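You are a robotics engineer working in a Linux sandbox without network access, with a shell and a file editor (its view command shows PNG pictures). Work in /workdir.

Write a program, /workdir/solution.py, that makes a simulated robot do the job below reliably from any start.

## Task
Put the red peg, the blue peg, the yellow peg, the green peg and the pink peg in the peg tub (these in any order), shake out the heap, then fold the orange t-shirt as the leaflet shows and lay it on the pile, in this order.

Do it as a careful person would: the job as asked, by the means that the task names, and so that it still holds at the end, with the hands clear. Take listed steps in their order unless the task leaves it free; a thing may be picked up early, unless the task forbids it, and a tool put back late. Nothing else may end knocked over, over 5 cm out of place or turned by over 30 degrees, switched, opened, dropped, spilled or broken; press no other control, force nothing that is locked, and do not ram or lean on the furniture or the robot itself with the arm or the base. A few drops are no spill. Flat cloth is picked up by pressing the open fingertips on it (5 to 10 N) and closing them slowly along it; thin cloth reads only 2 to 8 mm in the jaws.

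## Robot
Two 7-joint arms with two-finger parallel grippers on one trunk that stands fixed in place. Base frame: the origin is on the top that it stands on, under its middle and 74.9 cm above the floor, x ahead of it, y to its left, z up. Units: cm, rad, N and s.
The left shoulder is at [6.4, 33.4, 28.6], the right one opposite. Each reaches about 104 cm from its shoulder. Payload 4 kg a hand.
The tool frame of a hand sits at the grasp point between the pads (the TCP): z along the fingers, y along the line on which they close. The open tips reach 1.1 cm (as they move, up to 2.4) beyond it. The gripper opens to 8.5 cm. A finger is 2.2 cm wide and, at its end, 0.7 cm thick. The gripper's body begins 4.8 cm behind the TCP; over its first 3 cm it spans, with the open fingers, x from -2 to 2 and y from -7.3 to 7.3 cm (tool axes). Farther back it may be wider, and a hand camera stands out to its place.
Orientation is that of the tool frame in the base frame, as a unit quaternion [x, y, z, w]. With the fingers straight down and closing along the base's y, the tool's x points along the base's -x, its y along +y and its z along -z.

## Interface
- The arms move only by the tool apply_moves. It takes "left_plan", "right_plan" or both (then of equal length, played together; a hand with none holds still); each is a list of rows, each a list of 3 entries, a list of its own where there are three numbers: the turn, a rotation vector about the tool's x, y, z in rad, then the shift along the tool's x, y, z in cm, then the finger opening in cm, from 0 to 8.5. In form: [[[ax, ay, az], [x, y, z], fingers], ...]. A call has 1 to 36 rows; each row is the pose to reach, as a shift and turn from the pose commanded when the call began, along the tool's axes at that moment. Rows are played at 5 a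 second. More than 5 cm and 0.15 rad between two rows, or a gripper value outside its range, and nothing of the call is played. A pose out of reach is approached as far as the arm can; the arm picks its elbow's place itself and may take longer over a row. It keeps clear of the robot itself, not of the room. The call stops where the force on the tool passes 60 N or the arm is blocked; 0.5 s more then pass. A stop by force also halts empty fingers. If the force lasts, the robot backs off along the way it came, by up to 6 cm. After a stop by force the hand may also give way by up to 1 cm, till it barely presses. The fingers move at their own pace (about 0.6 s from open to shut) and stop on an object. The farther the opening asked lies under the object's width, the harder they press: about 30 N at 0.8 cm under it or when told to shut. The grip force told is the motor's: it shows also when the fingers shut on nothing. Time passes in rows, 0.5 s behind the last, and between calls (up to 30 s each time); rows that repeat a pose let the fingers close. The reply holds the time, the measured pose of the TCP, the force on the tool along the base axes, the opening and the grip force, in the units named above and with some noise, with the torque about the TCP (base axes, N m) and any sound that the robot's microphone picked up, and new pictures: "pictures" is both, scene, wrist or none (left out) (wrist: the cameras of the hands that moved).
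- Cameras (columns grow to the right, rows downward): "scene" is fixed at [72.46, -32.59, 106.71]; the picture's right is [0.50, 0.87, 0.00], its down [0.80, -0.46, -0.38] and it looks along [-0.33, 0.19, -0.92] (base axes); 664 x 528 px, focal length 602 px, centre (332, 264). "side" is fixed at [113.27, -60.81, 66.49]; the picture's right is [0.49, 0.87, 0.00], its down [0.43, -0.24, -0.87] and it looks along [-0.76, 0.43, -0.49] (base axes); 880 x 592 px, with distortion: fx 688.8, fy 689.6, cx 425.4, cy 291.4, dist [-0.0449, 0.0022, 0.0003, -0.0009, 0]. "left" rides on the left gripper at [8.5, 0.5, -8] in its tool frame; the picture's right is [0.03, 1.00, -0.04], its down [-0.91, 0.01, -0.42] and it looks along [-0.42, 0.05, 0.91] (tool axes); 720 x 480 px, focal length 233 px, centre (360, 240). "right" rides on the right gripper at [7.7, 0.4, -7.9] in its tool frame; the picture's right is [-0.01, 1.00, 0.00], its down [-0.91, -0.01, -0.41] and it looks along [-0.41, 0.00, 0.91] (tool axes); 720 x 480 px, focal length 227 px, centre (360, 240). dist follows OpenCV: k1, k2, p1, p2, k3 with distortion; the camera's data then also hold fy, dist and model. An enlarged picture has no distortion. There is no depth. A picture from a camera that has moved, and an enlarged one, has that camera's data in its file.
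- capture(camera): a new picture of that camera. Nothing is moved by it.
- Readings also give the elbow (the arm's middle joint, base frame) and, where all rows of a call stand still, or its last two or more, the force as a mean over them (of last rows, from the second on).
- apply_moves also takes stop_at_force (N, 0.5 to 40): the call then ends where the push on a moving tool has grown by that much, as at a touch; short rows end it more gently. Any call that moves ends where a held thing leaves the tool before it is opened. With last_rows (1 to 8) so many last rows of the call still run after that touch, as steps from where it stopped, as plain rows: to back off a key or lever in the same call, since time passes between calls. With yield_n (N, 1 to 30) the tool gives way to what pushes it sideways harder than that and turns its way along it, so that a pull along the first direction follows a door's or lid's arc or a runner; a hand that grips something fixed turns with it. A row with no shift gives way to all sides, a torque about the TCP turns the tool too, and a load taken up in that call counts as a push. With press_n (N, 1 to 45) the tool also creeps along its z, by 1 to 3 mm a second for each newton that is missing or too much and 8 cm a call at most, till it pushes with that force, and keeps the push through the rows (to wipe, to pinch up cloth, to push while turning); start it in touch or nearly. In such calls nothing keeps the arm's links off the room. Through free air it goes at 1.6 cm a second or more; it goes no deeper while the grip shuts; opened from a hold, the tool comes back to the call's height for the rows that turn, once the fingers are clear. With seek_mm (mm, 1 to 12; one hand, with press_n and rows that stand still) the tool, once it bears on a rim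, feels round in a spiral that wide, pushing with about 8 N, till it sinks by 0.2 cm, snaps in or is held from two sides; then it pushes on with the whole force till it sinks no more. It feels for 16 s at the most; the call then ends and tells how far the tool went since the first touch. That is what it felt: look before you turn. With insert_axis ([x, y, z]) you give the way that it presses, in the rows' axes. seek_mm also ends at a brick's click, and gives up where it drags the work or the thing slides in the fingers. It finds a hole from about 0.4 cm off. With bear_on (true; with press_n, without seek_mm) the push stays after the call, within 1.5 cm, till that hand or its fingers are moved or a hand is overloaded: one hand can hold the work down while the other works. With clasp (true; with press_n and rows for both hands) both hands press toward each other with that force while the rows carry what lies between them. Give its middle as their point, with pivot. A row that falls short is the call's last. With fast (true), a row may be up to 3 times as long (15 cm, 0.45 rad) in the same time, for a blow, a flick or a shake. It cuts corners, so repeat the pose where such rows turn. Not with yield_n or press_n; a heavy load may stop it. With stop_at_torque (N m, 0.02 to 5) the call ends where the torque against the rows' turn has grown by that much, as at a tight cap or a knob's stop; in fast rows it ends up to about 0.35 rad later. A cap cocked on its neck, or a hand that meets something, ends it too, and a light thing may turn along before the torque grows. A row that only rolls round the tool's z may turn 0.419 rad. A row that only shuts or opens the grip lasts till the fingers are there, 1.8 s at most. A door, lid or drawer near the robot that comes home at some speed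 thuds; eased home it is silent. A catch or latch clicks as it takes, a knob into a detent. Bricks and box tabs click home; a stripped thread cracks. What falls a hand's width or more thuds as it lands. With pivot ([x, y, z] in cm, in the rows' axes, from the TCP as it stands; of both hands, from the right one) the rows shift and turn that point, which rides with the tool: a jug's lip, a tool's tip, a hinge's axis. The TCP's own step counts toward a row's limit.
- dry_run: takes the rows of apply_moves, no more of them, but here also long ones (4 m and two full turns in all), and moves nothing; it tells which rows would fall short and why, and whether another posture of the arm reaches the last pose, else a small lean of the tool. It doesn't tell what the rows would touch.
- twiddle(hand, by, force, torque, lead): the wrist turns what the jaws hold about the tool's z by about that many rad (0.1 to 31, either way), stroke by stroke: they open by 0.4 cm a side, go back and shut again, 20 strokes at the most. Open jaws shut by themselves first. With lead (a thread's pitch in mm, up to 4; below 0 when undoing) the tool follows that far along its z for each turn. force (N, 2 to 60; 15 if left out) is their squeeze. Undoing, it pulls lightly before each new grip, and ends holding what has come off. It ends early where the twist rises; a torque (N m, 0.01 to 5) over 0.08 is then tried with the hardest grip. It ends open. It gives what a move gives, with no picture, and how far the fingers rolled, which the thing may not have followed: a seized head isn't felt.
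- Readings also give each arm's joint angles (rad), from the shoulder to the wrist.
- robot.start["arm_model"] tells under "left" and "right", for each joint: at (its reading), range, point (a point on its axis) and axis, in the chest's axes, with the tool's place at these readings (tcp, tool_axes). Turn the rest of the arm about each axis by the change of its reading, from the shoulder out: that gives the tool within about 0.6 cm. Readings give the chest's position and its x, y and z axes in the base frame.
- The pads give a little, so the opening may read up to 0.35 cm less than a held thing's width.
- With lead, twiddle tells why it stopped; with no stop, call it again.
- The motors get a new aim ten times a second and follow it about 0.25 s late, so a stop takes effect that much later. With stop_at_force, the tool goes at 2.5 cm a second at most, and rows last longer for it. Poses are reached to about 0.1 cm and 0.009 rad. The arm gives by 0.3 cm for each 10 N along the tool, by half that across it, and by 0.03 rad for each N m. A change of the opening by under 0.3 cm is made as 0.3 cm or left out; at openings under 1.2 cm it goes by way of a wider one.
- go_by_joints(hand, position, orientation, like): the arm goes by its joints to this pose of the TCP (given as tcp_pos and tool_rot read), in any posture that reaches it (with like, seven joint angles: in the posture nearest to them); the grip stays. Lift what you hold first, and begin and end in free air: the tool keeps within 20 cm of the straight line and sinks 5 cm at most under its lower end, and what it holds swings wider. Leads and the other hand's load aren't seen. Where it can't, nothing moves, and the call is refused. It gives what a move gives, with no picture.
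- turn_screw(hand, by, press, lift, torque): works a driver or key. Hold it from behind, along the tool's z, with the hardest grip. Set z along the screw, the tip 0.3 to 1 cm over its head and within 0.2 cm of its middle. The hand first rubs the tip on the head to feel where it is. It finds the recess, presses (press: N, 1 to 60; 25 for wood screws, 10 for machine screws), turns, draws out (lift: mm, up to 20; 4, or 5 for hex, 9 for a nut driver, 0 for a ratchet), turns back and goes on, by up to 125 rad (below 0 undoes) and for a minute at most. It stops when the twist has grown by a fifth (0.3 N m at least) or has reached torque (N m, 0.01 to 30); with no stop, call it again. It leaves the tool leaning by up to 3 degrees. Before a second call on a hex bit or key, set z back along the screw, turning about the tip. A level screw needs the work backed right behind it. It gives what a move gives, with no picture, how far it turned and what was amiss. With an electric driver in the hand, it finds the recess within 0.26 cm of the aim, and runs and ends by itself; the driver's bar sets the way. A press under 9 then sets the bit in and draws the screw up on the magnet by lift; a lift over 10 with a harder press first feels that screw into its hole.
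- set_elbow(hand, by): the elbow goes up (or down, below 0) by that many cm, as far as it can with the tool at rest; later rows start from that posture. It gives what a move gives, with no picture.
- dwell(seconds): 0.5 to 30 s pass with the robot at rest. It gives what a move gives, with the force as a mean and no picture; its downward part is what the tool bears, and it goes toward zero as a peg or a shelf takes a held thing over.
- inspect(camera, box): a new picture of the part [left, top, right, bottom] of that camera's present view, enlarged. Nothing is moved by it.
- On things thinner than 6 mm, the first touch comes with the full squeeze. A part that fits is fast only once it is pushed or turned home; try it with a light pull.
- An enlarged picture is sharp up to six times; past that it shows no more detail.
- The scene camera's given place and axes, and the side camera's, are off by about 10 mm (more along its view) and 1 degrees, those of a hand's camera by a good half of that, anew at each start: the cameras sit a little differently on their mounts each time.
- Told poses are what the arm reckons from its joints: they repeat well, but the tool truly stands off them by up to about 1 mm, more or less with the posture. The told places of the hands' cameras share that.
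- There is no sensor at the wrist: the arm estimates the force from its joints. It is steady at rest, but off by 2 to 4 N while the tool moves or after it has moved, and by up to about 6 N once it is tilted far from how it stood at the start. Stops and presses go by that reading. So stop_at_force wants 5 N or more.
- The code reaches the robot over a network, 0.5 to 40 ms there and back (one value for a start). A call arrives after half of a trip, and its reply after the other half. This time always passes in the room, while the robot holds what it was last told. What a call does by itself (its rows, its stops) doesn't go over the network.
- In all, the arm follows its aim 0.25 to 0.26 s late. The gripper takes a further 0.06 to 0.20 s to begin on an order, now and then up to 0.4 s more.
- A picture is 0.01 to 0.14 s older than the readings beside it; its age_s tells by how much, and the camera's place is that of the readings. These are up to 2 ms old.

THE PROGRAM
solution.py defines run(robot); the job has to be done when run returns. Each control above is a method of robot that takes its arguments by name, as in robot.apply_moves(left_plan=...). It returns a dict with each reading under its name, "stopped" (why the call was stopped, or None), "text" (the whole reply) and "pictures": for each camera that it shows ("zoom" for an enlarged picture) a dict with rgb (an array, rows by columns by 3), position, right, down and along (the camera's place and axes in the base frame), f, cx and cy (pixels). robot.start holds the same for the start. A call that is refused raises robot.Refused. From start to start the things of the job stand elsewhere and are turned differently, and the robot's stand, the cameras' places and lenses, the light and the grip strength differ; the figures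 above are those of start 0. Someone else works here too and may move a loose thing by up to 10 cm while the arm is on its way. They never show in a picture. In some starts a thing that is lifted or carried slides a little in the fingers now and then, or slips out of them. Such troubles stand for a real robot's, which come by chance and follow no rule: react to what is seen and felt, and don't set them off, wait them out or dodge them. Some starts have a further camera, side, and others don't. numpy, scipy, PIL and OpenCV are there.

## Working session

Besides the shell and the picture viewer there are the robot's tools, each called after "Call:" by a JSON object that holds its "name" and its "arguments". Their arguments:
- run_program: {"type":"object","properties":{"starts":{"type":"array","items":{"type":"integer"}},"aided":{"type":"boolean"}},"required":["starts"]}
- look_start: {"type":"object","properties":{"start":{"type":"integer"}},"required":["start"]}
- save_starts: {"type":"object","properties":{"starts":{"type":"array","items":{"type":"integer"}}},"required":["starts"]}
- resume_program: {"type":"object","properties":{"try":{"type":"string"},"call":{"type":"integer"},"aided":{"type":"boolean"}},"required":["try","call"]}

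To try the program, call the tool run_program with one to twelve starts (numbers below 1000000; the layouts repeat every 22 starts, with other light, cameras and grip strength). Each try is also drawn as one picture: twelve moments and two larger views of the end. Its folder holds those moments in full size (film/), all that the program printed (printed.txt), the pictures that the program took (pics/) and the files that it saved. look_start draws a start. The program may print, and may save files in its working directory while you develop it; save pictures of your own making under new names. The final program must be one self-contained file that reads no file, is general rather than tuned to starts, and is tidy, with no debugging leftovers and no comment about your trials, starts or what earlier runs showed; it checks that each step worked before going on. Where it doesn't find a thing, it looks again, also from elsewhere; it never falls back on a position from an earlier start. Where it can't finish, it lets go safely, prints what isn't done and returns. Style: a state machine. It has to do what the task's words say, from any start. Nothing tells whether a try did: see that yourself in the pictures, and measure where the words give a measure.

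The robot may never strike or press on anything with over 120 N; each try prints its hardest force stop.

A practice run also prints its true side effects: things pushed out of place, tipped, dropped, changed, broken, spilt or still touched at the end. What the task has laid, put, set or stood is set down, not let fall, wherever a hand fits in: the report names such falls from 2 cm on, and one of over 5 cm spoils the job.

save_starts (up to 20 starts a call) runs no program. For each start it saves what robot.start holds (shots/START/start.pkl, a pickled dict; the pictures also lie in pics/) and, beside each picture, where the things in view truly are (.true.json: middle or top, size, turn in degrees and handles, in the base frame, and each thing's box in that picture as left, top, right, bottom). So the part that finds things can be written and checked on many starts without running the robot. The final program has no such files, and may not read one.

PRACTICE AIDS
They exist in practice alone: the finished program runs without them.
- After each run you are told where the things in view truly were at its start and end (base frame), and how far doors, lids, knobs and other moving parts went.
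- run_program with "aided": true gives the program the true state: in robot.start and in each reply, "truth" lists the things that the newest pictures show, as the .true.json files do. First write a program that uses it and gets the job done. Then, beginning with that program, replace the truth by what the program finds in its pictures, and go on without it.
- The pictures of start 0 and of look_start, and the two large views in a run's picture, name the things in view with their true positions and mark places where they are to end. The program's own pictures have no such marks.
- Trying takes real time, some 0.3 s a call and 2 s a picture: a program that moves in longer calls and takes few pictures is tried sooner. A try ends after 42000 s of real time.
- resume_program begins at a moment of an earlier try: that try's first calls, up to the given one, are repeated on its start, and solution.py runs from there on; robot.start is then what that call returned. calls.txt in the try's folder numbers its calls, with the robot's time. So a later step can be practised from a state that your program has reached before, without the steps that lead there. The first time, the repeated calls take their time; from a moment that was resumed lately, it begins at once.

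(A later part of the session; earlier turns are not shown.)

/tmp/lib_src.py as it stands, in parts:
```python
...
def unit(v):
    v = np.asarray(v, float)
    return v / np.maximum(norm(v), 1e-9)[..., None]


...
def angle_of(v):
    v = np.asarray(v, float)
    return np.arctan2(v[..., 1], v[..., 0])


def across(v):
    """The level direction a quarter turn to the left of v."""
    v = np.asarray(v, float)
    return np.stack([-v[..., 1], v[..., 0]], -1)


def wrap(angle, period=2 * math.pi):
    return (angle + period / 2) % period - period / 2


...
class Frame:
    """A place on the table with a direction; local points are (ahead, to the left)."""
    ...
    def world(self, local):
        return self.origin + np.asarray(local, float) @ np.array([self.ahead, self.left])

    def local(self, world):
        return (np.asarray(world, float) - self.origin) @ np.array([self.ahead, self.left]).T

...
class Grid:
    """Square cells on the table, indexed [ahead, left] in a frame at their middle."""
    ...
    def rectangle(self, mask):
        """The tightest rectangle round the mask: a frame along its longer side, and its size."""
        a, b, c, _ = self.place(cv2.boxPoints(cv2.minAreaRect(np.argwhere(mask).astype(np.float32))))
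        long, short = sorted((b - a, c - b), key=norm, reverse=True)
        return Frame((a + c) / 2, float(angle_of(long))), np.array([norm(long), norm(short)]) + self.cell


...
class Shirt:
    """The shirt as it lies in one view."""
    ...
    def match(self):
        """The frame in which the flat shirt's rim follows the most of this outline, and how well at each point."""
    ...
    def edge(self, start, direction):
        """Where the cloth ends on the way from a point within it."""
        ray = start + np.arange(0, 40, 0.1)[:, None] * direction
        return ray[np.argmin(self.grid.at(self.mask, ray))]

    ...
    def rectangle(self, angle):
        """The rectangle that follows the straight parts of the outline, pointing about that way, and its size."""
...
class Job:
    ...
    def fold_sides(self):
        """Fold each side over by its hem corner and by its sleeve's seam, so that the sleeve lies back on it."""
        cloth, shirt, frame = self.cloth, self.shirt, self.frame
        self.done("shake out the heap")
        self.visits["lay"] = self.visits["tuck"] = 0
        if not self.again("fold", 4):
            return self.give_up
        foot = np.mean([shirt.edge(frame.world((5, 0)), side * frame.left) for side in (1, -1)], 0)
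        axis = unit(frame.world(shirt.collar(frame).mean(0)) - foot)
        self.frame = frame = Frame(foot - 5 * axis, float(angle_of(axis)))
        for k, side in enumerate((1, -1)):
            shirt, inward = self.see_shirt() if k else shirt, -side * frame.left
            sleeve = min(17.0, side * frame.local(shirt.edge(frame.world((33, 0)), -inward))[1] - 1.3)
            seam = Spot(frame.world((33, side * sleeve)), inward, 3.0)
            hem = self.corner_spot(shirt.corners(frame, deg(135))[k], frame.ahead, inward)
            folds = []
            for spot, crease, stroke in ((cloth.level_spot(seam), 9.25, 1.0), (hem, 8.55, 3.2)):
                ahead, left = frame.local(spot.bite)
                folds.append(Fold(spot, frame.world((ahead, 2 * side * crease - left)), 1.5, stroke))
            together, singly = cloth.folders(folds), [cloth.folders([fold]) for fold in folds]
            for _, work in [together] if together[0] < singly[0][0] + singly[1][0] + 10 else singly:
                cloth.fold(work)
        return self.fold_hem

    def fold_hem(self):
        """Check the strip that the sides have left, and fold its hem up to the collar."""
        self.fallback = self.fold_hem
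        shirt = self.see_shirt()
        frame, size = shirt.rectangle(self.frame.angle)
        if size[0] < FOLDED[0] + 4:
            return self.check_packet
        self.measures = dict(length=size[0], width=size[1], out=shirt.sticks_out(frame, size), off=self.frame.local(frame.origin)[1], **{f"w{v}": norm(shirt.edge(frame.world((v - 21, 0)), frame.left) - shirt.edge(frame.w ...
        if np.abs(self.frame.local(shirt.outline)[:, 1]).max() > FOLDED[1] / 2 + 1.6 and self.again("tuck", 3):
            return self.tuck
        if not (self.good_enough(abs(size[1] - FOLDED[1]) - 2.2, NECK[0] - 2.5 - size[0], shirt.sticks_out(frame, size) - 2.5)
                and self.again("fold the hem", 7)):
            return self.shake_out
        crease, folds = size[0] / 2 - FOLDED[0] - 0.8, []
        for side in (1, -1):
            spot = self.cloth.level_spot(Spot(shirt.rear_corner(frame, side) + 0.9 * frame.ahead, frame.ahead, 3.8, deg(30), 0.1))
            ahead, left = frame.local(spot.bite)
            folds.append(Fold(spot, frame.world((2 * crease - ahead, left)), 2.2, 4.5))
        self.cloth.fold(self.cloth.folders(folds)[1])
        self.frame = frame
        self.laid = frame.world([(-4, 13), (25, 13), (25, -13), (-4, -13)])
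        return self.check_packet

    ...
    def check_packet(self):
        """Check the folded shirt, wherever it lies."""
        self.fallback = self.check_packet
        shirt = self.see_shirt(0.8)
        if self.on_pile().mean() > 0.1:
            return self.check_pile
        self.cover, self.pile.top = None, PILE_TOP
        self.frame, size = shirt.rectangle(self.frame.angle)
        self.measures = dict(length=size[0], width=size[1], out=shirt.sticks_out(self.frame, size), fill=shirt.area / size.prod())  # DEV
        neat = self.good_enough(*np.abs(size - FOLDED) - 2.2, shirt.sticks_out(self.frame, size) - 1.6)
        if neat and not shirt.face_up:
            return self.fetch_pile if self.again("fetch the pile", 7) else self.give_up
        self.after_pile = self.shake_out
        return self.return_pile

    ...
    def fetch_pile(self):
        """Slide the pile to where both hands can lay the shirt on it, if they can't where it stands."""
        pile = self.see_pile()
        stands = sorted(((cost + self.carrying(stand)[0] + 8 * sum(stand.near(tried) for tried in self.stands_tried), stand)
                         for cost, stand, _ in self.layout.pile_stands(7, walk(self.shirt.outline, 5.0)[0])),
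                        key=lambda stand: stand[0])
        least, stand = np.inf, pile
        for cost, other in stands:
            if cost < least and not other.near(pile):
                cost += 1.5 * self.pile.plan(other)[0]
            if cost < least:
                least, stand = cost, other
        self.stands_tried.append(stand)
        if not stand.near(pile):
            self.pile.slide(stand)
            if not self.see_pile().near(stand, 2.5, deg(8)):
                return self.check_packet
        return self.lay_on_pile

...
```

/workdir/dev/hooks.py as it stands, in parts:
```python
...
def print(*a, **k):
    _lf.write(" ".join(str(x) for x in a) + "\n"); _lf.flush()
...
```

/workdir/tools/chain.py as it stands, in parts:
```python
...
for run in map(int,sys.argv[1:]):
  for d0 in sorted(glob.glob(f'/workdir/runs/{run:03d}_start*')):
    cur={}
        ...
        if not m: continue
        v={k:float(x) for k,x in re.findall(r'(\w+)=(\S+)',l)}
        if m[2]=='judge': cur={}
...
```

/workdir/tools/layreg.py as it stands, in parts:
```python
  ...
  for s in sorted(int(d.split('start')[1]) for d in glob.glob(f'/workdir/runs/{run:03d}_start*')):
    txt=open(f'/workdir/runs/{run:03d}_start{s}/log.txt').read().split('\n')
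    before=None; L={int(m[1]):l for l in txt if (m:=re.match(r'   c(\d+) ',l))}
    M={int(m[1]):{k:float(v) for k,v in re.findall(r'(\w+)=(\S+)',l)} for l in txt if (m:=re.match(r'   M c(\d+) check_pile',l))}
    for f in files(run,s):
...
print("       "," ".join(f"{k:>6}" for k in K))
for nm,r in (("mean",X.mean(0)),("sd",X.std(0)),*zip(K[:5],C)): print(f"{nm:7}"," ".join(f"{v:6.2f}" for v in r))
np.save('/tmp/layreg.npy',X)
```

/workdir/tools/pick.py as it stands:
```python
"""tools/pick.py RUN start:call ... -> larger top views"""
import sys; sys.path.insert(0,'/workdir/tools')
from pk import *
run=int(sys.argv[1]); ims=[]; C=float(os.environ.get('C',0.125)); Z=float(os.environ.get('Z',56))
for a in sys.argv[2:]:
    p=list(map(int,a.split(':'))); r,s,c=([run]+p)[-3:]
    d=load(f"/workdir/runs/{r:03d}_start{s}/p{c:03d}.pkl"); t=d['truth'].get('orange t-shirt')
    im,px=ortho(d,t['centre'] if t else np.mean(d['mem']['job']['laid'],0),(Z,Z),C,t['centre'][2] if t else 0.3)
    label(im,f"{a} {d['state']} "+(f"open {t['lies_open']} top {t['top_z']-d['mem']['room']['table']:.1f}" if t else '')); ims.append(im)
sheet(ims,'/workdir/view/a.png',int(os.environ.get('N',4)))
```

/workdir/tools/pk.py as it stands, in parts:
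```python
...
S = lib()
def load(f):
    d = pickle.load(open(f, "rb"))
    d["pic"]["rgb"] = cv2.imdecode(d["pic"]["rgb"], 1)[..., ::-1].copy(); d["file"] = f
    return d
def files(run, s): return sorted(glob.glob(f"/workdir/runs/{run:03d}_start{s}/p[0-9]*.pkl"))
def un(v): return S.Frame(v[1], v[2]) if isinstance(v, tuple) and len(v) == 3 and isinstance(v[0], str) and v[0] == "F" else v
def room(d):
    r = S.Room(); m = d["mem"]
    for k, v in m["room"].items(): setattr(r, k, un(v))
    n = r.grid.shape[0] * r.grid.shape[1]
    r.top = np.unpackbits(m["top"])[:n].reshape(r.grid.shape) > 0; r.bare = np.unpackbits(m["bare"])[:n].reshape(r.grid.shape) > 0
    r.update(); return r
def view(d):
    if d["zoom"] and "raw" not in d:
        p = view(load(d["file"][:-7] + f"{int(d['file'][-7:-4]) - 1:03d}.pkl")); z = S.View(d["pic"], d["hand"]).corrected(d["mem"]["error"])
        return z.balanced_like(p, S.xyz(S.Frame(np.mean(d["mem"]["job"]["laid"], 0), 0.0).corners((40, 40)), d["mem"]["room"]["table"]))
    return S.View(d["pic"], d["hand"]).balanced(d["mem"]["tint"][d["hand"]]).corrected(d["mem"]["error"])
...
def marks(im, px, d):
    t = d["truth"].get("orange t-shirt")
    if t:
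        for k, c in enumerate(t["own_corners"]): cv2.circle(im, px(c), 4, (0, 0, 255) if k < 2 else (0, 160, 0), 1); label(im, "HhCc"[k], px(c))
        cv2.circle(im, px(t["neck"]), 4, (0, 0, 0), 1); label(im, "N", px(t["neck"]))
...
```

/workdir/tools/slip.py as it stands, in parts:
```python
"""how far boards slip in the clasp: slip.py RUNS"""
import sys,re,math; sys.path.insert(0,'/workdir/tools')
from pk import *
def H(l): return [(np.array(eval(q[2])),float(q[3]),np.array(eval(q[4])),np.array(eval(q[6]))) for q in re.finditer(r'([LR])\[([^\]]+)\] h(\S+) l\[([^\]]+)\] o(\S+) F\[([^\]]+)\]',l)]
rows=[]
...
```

View /workdir/view/a.png

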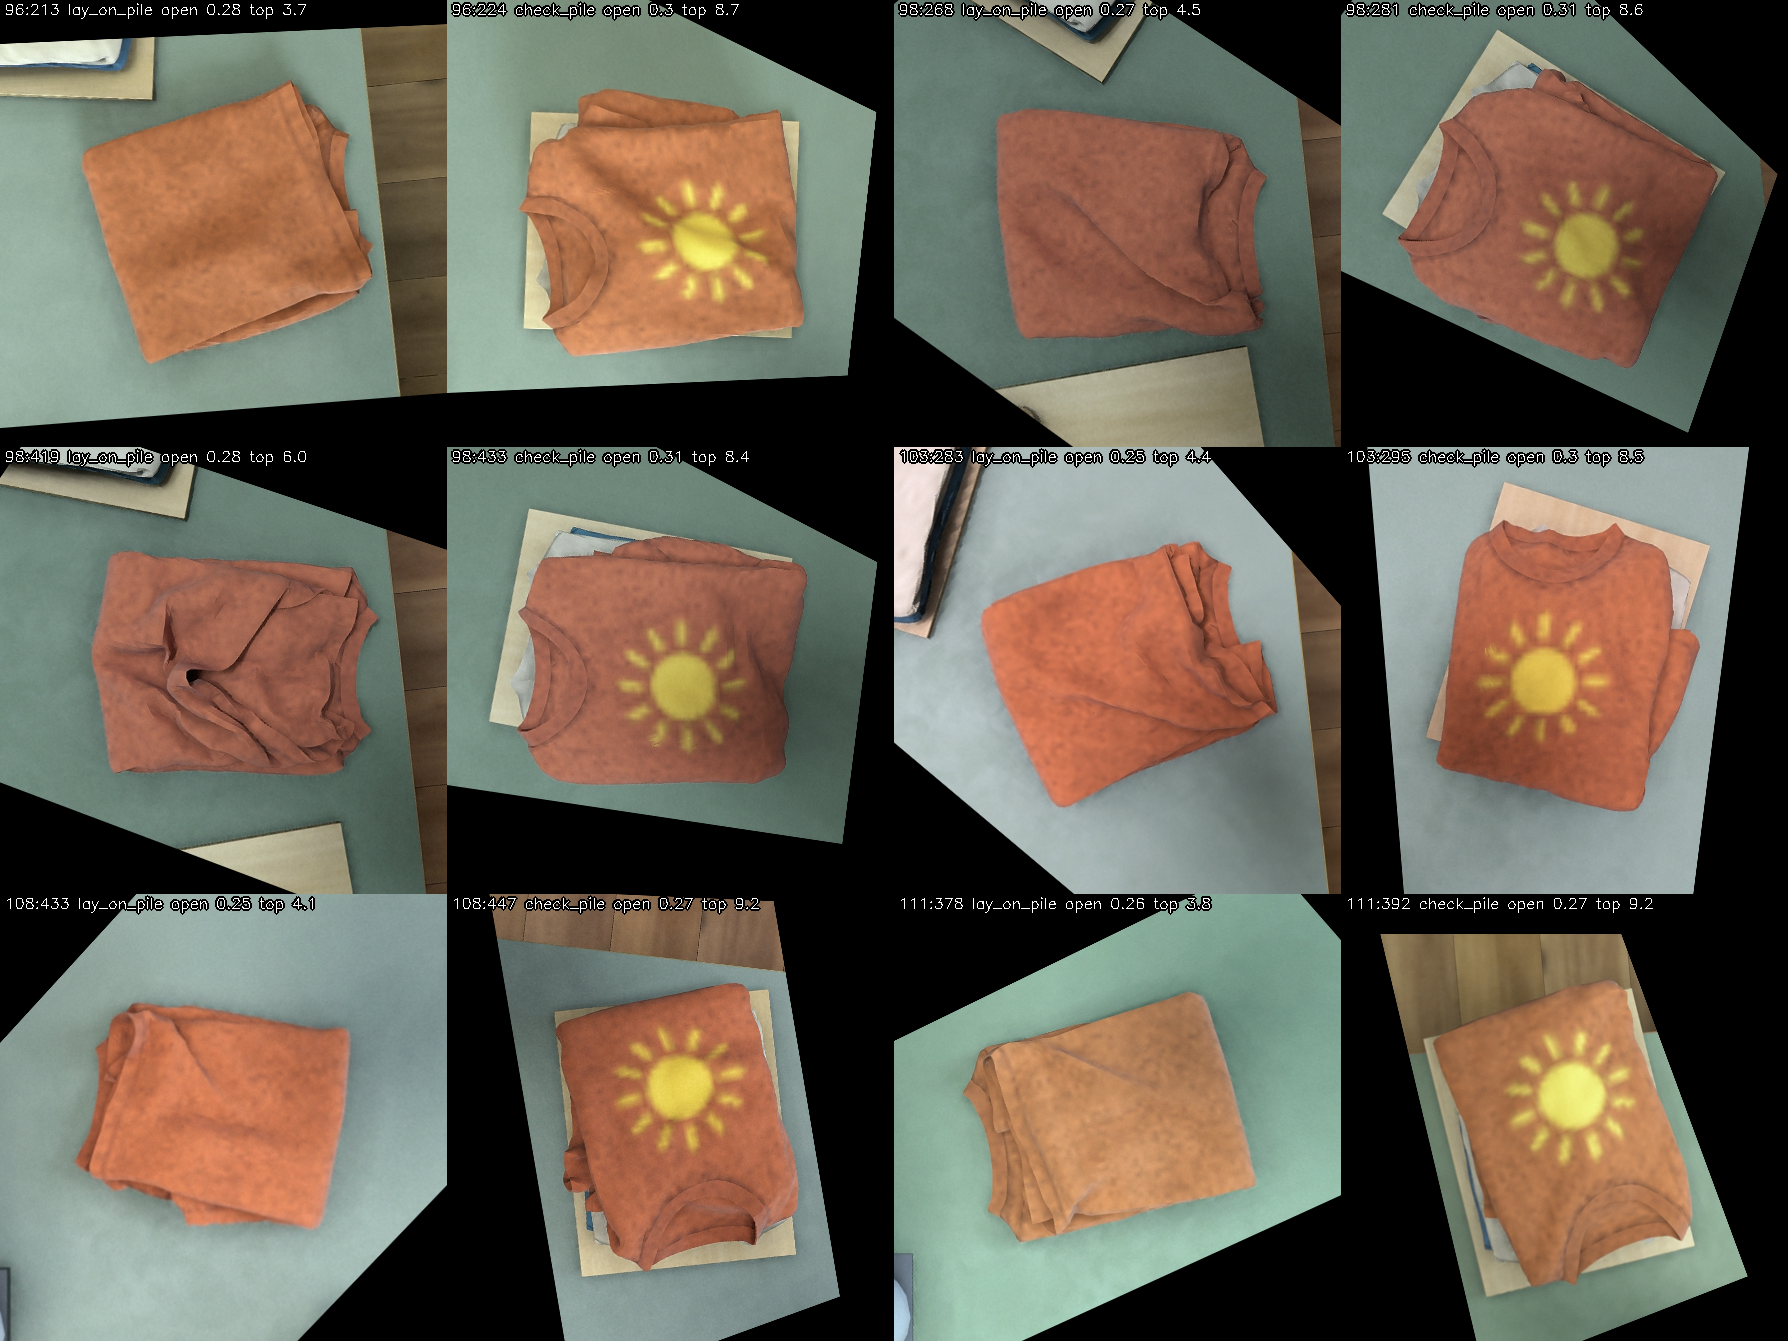

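```bash
cd /workdir && cat > tools/fan.py <<'E'
import sys,math,re; sys.path.insert(0,'/workdir/tools')
from pk import *
X=[];names=[]
def hands(l): return [(np.array(eval(q[2])),float(q[3]),np.array(eval(q[4])),float(q[5]),eval(q[6])) for q in re.finditer(r'([LR])\[([^\]]+)\] h(\S+) l\[([^\]]+)\] o(\S+) F\[([^\]]+)\]',l)]
def shirt_of(d,h): return S.Shirt(view(d),room(d),S.Grid(S.Frame(np.mean(d['mem']['job']['laid'],0),0.0),(64,64),0.125),h)
def tr(d):
    t=d['truth']['orange t-shirt']; return np.array([t['neck'][:2],np.mean(t['own_corners'][:2],0)[:2]])
for run in map(int,sys.argv[1:]):
  for s in sorted(int(d.split('start')[1]) for d in glob.glob(f'/workdir/runs/{run:03d}_start*')):
    txt=open(f'/workdir/runs/{run:03d}_start{s}/log.txt').read().split('\n')
    before=strip=None; L={int(m[1]):l for l in txt if (m:=re.match(r'   c(\d+) ',l))}
    M={int(m[1]):{k:float(v) for k,v in re.findall(r'(\w+)=(\S+)',l)} for l in txt if (m:=re.match(r'   M c(\d+) check_pile',l))}
    for f in files(run,s):
        d=pickle.load(open(f,'rb')); n=int(f[-7:-4])
        if not d['zoom']: continue
        if d['state']=='fold_hem': strip=f; first=None
        if d['state']=='check_packet' and strip and not first: first=n
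        if d['state']=='lay_on_pile': before=f
        if d['state']=='check_pile' and before and n in M:
            d0,d1=load(strip),load(before); n0=int(before[-7:-4]); before=None; m=M[n]
            s0,s1=shirt_of(d0,0.5),shirt_of(d1,0.8)
            f0,z0=s0.rectangle(un(d0['mem']['job']['frame']).angle); f1,z1=s1.rectangle(f0.angle)
            R=[h for k in range(n0,n) if len(h:=hands(L.get(k,'')))==2 and max(h[0][3],h[1][3])<2.5]
            hi=[i for i,h in enumerate(R) if h[0][0][2]>20]
            if not hi or m['edges']>5: continue
            a,b=R[hi[0]-1],R[-1]; p=un(d['mem']['room']['pile'])
            def bite(h,ahead):
                v=S.across(S.unit((h[0][0]-h[1][0])[:2])); v*=np.sign(v@ahead); return S.Frame((h[0][0]+h[1][0])[:2]/2,float(S.angle_of(v)))
            A,B=bite(a,f1.ahead),bite(b,p.ahead)
            us=np.linspace(-6,6,9)
            sl=lambda sh,v0: -math.degrees(np.polyfit(us,[f0.local(sh.edge(f0.world((v0,u)),-f0.ahead))[0] for u in us],1)[0])
            T0,T1,T2=f0.local(tr(d0)),f0.local(tr(d1)),B.local(tr(d))*[1,-1]; TA=A.local(tr(d1))
            row=dict(fan=T2[1,1]-T2[0,1]-(T0[1,1]-T0[0,1]), neck=T2[0,1], hem=T2[1,1]-T0[1,1], dneck=T2[0,1]-TA[0,1], dhem=T2[1,1]-TA[1,1], crease=sl(s1,10),
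                     hem0=sl(s0,-10), bite=math.degrees(S.wrap(A.angle-f0.angle)), nmov=T1[0,1]-T0[0,1], hmov=T1[1,1]-T0[1,1], n0=T0[0,1], rect=math.degrees(S.wrap(f1.angle-f0.angle)),
                     roll=-float(np.mean([np.dot(x[2],p.left) for x in b])), roll0=float(np.mean([np.dot(x[2],f1.left) for x in a])), rot=math.degrees(S.wrap(p.angle+math.pi-f1.angle)), come=-p.local(f1.origin)[1])
            X.append(list(row.values()))
            print(f"{run}:{s}:{strip[-7:-4]}:{first}:{n}".ljust(20)," ".join(f"{v:6.1f}" for k,v in row.items()))
X=np.array(X); K=list(row); C=np.corrcoef(X.T); print(len(X))
print(" "*20," ".join(f"{k:>6}" for k in K))
for nm,r in (("mean",X.mean(0)),("sd",X.std(0)),*zip(K[:6],C)): print(f"{nm:20}"," ".join(f"{v:6.2f}" for v in r))
pickle.dump((K,X),open('/tmp/fan.pkl','wb'))
E
time python3 tools/fan.py 34 35 36 37
```

```text
34:44:263:273:299       2.3   -0.1    1.6   -1.1    1.2   -0.1   -6.5   -0.1   -0.0   -0.0    0.6    0.8   28.2   25.5  -13.7  -21.6
34:45:352:363:390      -0.8    0.7   -0.2    0.4   -0.4    3.4   10.6    0.7    0.2    0.2    0.1    2.6    3.0   -9.2   77.8  -56.3
34:47:264:275:379       0.8   -0.2    1.5   -1.0    0.2   -4.5   -4.7   -2.9    0.1   -0.2   -0.9    2.3    6.8    9.2  -39.9   19.8
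34:50:203:214:257      -0.4    0.6   -0.3    0.9    0.4    0.9    0.3    0.6   -0.2   -0.1    0.4   -0.8   16.8   11.9  -44.9  -15.6
34:51:205:215:243       4.5   -3.1    0.2   -3.0    0.5    1.2   -0.1    3.5   -0.1    0.8    1.2   -0.4   23.6   22.3  -10.4  -22.7
34:57:179:189:305       2.9   -2.3    0.3   -1.5    0.0    3.8   -5.9    4.6    0.1    1.6    0.2    3.3   22.2   25.1  -92.5    7.0
34:58:186:197:223       0.4    0.4    1.6    0.3    0.8   -0.4   -3.1   -3.1   -0.1   -0.1   -0.8   -1.8   -0.0  -11.9   71.1  -55.5
34:59:180:190:217       0.1   -1.3   -1.3   -1.1   -1.2    1.7    3.1    0.7    0.2    0.3    0.0    0.2   22.6   25.0    7.8  -23.4
34:63:194:207:231      -1.6    0.9   -0.8    0.7    0.1   -1.2    0.9   -0.0    0.3   -0.8    0.1   -1.8    8.1    9.0  -59.3  -30.8
34:64:227:237:264      -0.8    1.7    1.0    0.2   -0.6   -4.9   -7.2   -3.0    0.0    0.0   -0.1    4.4   16.9   12.0  -64.5  -30.1
34:65:254:266:292       3.2   -4.3    0.3   -2.8   -0.4    2.4   -1.9    2.6    0.4    1.1   -1.4   -0.6    3.1    3.0    4.6  -32.8
35:66:199:209:237       0.2    1.4    0.6    0.4    1.2    1.1    7.2    1.7    0.2   -0.5    1.0    1.8   29.9   22.2  -43.8  -17.2
35:67:275:285:312       1.2    0.7    2.4    0.5    2.0   -1.1    2.0   -1.0    0.1   -0.2   -0.6   -1.2   15.5   12.1  -84.9  -36.1
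35:68:213:224:249       1.0   -0.9    0.3   -0.9    0.6    2.2   -1.3    1.1    0.5   -0.1   -0.2    0.9   22.1   19.1   19.0  -26.1
35:69:207:218:245       0.6    2.1    2.6   -1.0    1.3   -8.3  -16.4   -6.9    0.0   -1.4    0.1    0.7   21.8   12.6   26.0  -17.7
35:70:231:243:270      -0.6    1.2    1.1    1.0    0.2   -1.0   -1.5   -0.9    0.2    0.5   -0.5   -0.2   11.7   -3.0   34.0  -22.2
35:71:208:218:246       5.6   -3.3    1.8   -0.8    3.6   10.2    8.3    7.7   -0.4    0.6    0.5    0.7   21.8   23.8  -66.4    5.4
35:72:207:218:245       2.4    1.0    4.7    2.6    3.0    3.2    0.8    1.9    0.0    1.9   -1.3   -0.5   14.7   -9.0  -59.3  -21.3
35:72:343:354:383      -3.7   -0.1   -2.7    1.7   -0.2    6.0    3.1    8.6    0.6   -1.6   -1.0    5.4    8.1   12.4   35.0  -32.1
35:80:201:213:244      -1.1   -2.7   -2.1   -2.1   -3.8   -1.5   -9.7   -1.9    0.2    0.9   -1.6   -1.0   13.0   18.5  -74.1  -37.5
35:85:243:254:282       0.8   -0.6   -0.0   -1.8   -0.2   -1.4   -0.4   -1.7    0.2   -0.5    0.3   -0.5   10.0    9.2  -69.6  -33.7
35:86:227:238:266      -2.0    1.6   -0.1    1.6   -0.0    2.3   -5.1    2.9    0.3   -0.1   -0.3    2.2   15.6   16.0  -73.4  -34.1
35:87:228:240:267       0.7   -1.4    0.1   -0.9   -0.2    0.4   -6.4   -0.4    0.0   -0.1   -0.9   -2.2    0.2    6.4   15.9  -30.5
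35:87:399:410:438      -0.5   -1.1   -0.8   -0.8   -2.0    4.0   -3.9    4.5    0.6    1.1   -0.8    4.9    0.1   -0.0    8.3  -30.7
36:73:197:207:233      -0.7    0.3   -0.5   -0.2   -0.8   -0.1   -3.3   -0.5    0.1    0.0    0.1    0.6   26.7   27.6  -27.5  -18.9
36:74:324:334:362       1.6   -2.0   -0.1   -0.9   -2.0    1.7   -4.1    3.5    0.3    2.8   -0.3    1.0   22.3   24.5  -68.4   12.9
36:75:214:224:251      -0.0    0.6    1.2    0.4    0.9   -1.1    5.1   -1.9    0.0   -0.5   -0.6   -0.6   22.5   22.2    4.1  -23.1
36:77:257:267:293       3.5   -3.3    0.6   -1.7    0.7    3.4   -7.7    3.8   -0.1    1.0   -0.4    0.3   21.7   22.2  -73.2    5.4
36:78:175:185:212      -0.2   -1.7   -2.1   -1.2   -0.8    1.1    6.1    2.3    0.1   -0.6    0.2    1.2   29.4   24.9  -42.2  -17.5
36:81:177:187:218       0.8    0.1    0.4   -0.7   -0.5    0.8    5.0    0.3    0.0    0.5    0.4    0.9   21.7   21.8  -79.6   11.1
36:84:178:189:222      -1.5   -0.5   -1.1    1.1    0.9    0.3    5.8    1.9    0.4   -0.9   -1.0   -1.4   20.4   21.7  -63.6    7.9
36:89:186:197:225       0.2    1.0    1.1    0.9   -0.3    4.5   10.2    3.4    0.3    1.5    0.2    5.6    3.1   -6.3   96.8  -56.6
37:88:187:198:224       3.6   -2.1    1.7   -2.0    1.9   -0.9   -5.2   -1.1    0.1   -0.2   -0.2   -2.4   34.8   31.3  -14.7  -23.7
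37:96:184:198:224       4.4   -3.2    0.9   -2.2    1.2    2.2   -7.5    2.9    0.0    1.0    0.3    1.5   37.5   31.7  -17.4  -20.6
37:98:242:252:281       0.9   -4.3   -2.5   -1.1    0.6    9.2    0.6   11.8    0.5   -1.0   -0.9    2.4   18.8   21.4  -27.4  -19.9
37:98:394:405:433       3.1   -3.5   -0.1   -1.6    0.5    3.5   -1.3    4.1   -0.1    0.6   -0.3    0.3   23.7   24.9   -6.8  -22.1
37:102:272:284:315     -1.0   -0.6   -0.4   -0.4   -0.3    0.8   -7.3    0.6    0.6   -0.4   -1.2    2.8   12.4   12.4  -63.9  -32.8
37:103:184:194:295      3.8   -3.5    0.7   -2.8    1.3    1.0   -8.7    0.4    0.2   -0.1   -0.3   -2.6   25.9   30.7 -121.0   26.3
37:105:224:235:255      2.0   -0.6    0.9   -1.8   -0.2   -1.3   -6.2   -1.4    0.0    0.3    0.5    1.1   12.6   13.0  -60.6  -36.1
37:107:313:324:352      0.9   -1.7   -0.3   -0.6    0.1    1.3   -9.5    2.2   -0.0    0.0   -0.5   -1.0   15.5   15.5  -87.7  -37.1
37:108:408:419:447      0.6    1.0    0.1   -0.8   -0.2   -1.1   -4.3   -1.4   -0.0   -0.1    1.4   -3.1   15.6   15.7  -69.7  -34.6
37:109:171:183:211     -0.1   -0.4   -0.3   -1.4   -0.6   -2.0   -0.6   -1.3    0.1   -0.7   -0.3    2.4   -0.6    0.1   10.7  -33.4
37:111:198:209:236     -0.8   -0.3    0.1    0.7   -0.8    1.2    5.6    1.7    0.4    1.0   -1.2    0.9    3.0   -3.3   76.2  -56.2
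37:111:352:362:392      2.1   -1.8    0.6   -1.1   -0.5    2.2   -3.9    3.8    0.2    1.5   -0.3    1.4   15.7   15.5  -88.4  -31.8
44
                        fan   neck    hem  dneck   dhem crease   hem0   bite   nmov   hmov     n0   rect   roll  roll0    rot   come
mean                   0.86  -0.81   0.28  -0.59   0.17   1.03  -1.56   1.24   0.15   0.21  -0.23   0.69  16.32  14.31 -27.76 -22.65
sd                     1.93   1.72   1.35   1.26   1.25   3.19   5.80   3.28   0.22   0.87   0.68   2.07   9.57  11.47  51.41  19.41
fan                    1.00  -0.63   0.48  -0.64   0.50   0.24  -0.18   0.17  -0.53   0.44   0.28  -0.28   0.44   0.38  -0.25   0.38
neck                  -0.63   1.00   0.29   0.73   0.03  -0.50   0.15  -0.54   0.03  -0.31   0.16   0.14  -0.24  -0.45   0.22  -0.32
hem                    0.48   0.29   1.00   0.13   0.65  -0.27  -0.14  -0.41  -0.48   0.26   0.10  -0.21   0.10  -0.21  -0.01   0.08
dneck                 -0.64   0.73   0.13   1.00   0.16   0.06   0.42   0.02   0.18  -0.15  -0.20   0.20  -0.28  -0.48   0.21  -0.25
dhem                   0.50   0.03   0.65   0.16   1.00   0.16   0.13   0.07  -0.42  -0.20   0.19  -0.26   0.35   0.11  -0.09   0.23
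crease                 0.24  -0.50  -0.27   0.06   0.16   1.00   0.45   0.93   0.14   0.29  -0.06   0.28   0.03   0.08   0.04   0.04
real	0m14.982s
user	0m12.983s
sys	0m0.619s
```

```bash
cd /workdir && cat > /tmp/r.py <<'E'
import pickle,numpy as np,itertools
K,X=pickle.load(open('/tmp/fan.pkl','rb')); D=dict(zip(K,X.T)); D['droll']=D['roll']-D['roll0']; D['r2']=np.maximum(D['roll']-15,0)
for y in ('fan','neck','hem'):
    for xs in (('bite','hmov','roll','droll','hem0','n0'),('bite','hmov','r2','droll','hem0','n0','nmov'),('bite','roll','droll')):
        A=np.c_[np.ones(len(X)),np.array([D[k] for k in xs]).T]; c,*_=np.linalg.lstsq(A,D[y],rcond=None); r=D[y]-A@c; s=r.std(ddof=A.shape[1]); se=s*np.sqrt(np.diag(np.linalg.inv(A.T@A)))
        print(y,f"sd {D[y].std():.2f}->{s:.2f}"," ".join(f"{k} {v:.3f}({v/e:.1f})" for k,v,e in zip(('1',)+xs,c,se)))
E
python3 /tmp/r.py; Z=52 C=0.117 N=4 python3 tools/pick.py 37 96:184 96:198 103:184 103:194 88:187 88:198 34:51:205 34:51:215 35:71:208 35:71:218 36:77:257 36:77:267
```

```text
fan sd 1.93->1.57 1 -0.457(-0.8) bite 0.082(0.9) hmov 0.925(3.2) roll 0.064(2.2) droll 0.002(0.0) hem0 -0.070(-1.4) n0 0.559(1.4)
fan sd 1.93->1.31 1 0.521(1.5) bite 0.152(2.0) hmov 0.741(3.0) r2 0.109(2.8) droll -0.007(-0.2) hem0 -0.068(-1.7) n0 -0.047(-0.1) nmov -4.053(-3.7)
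fan sd 1.93->1.80 1 -0.670(-1.2) bite 0.083(1.0) roll 0.086(3.0) droll 0.013(0.3)
neck sd 1.72->1.18 1 0.238(0.6) bite -0.210(-3.1) hmov -0.532(-2.4) roll -0.045(-2.1) droll 0.116(3.3) hem0 0.042(1.1) n0 0.500(1.6)
neck sd 1.72->1.06 1 -0.236(-0.8) bite -0.239(-3.9) hmov -0.451(-2.3) r2 -0.097(-3.1) droll 0.121(3.9) hem0 0.040(1.2) n0 0.844(2.9) nmov 1.843(2.1)
neck sd 1.72->1.32 1 -0.244(-0.6) bite -0.228(-3.6) roll -0.032(-1.5) droll 0.114(3.2)
hem sd 1.35->1.02 1 -0.219(-0.6) bite -0.129(-2.2) hmov 0.394(2.1) roll 0.019(1.0) droll 0.118(3.9) hem0 -0.028(-0.9) n0 0.059(0.2)
hem sd 1.35->0.95 1 0.284(1.1) bite -0.086(-1.6) hmov 0.290(1.6) r2 0.011(0.4) droll 0.114(4.1) hem0 -0.028(-1.0) n0 -0.203(-0.8) nmov -2.210(-2.8)
hem sd 1.35->1.06 1 -0.181(-0.6) bite -0.123(-2.4) roll 0.022(1.3) droll 0.123(4.3)
/workdir/view/a.png (1332, 1776, 3)
```

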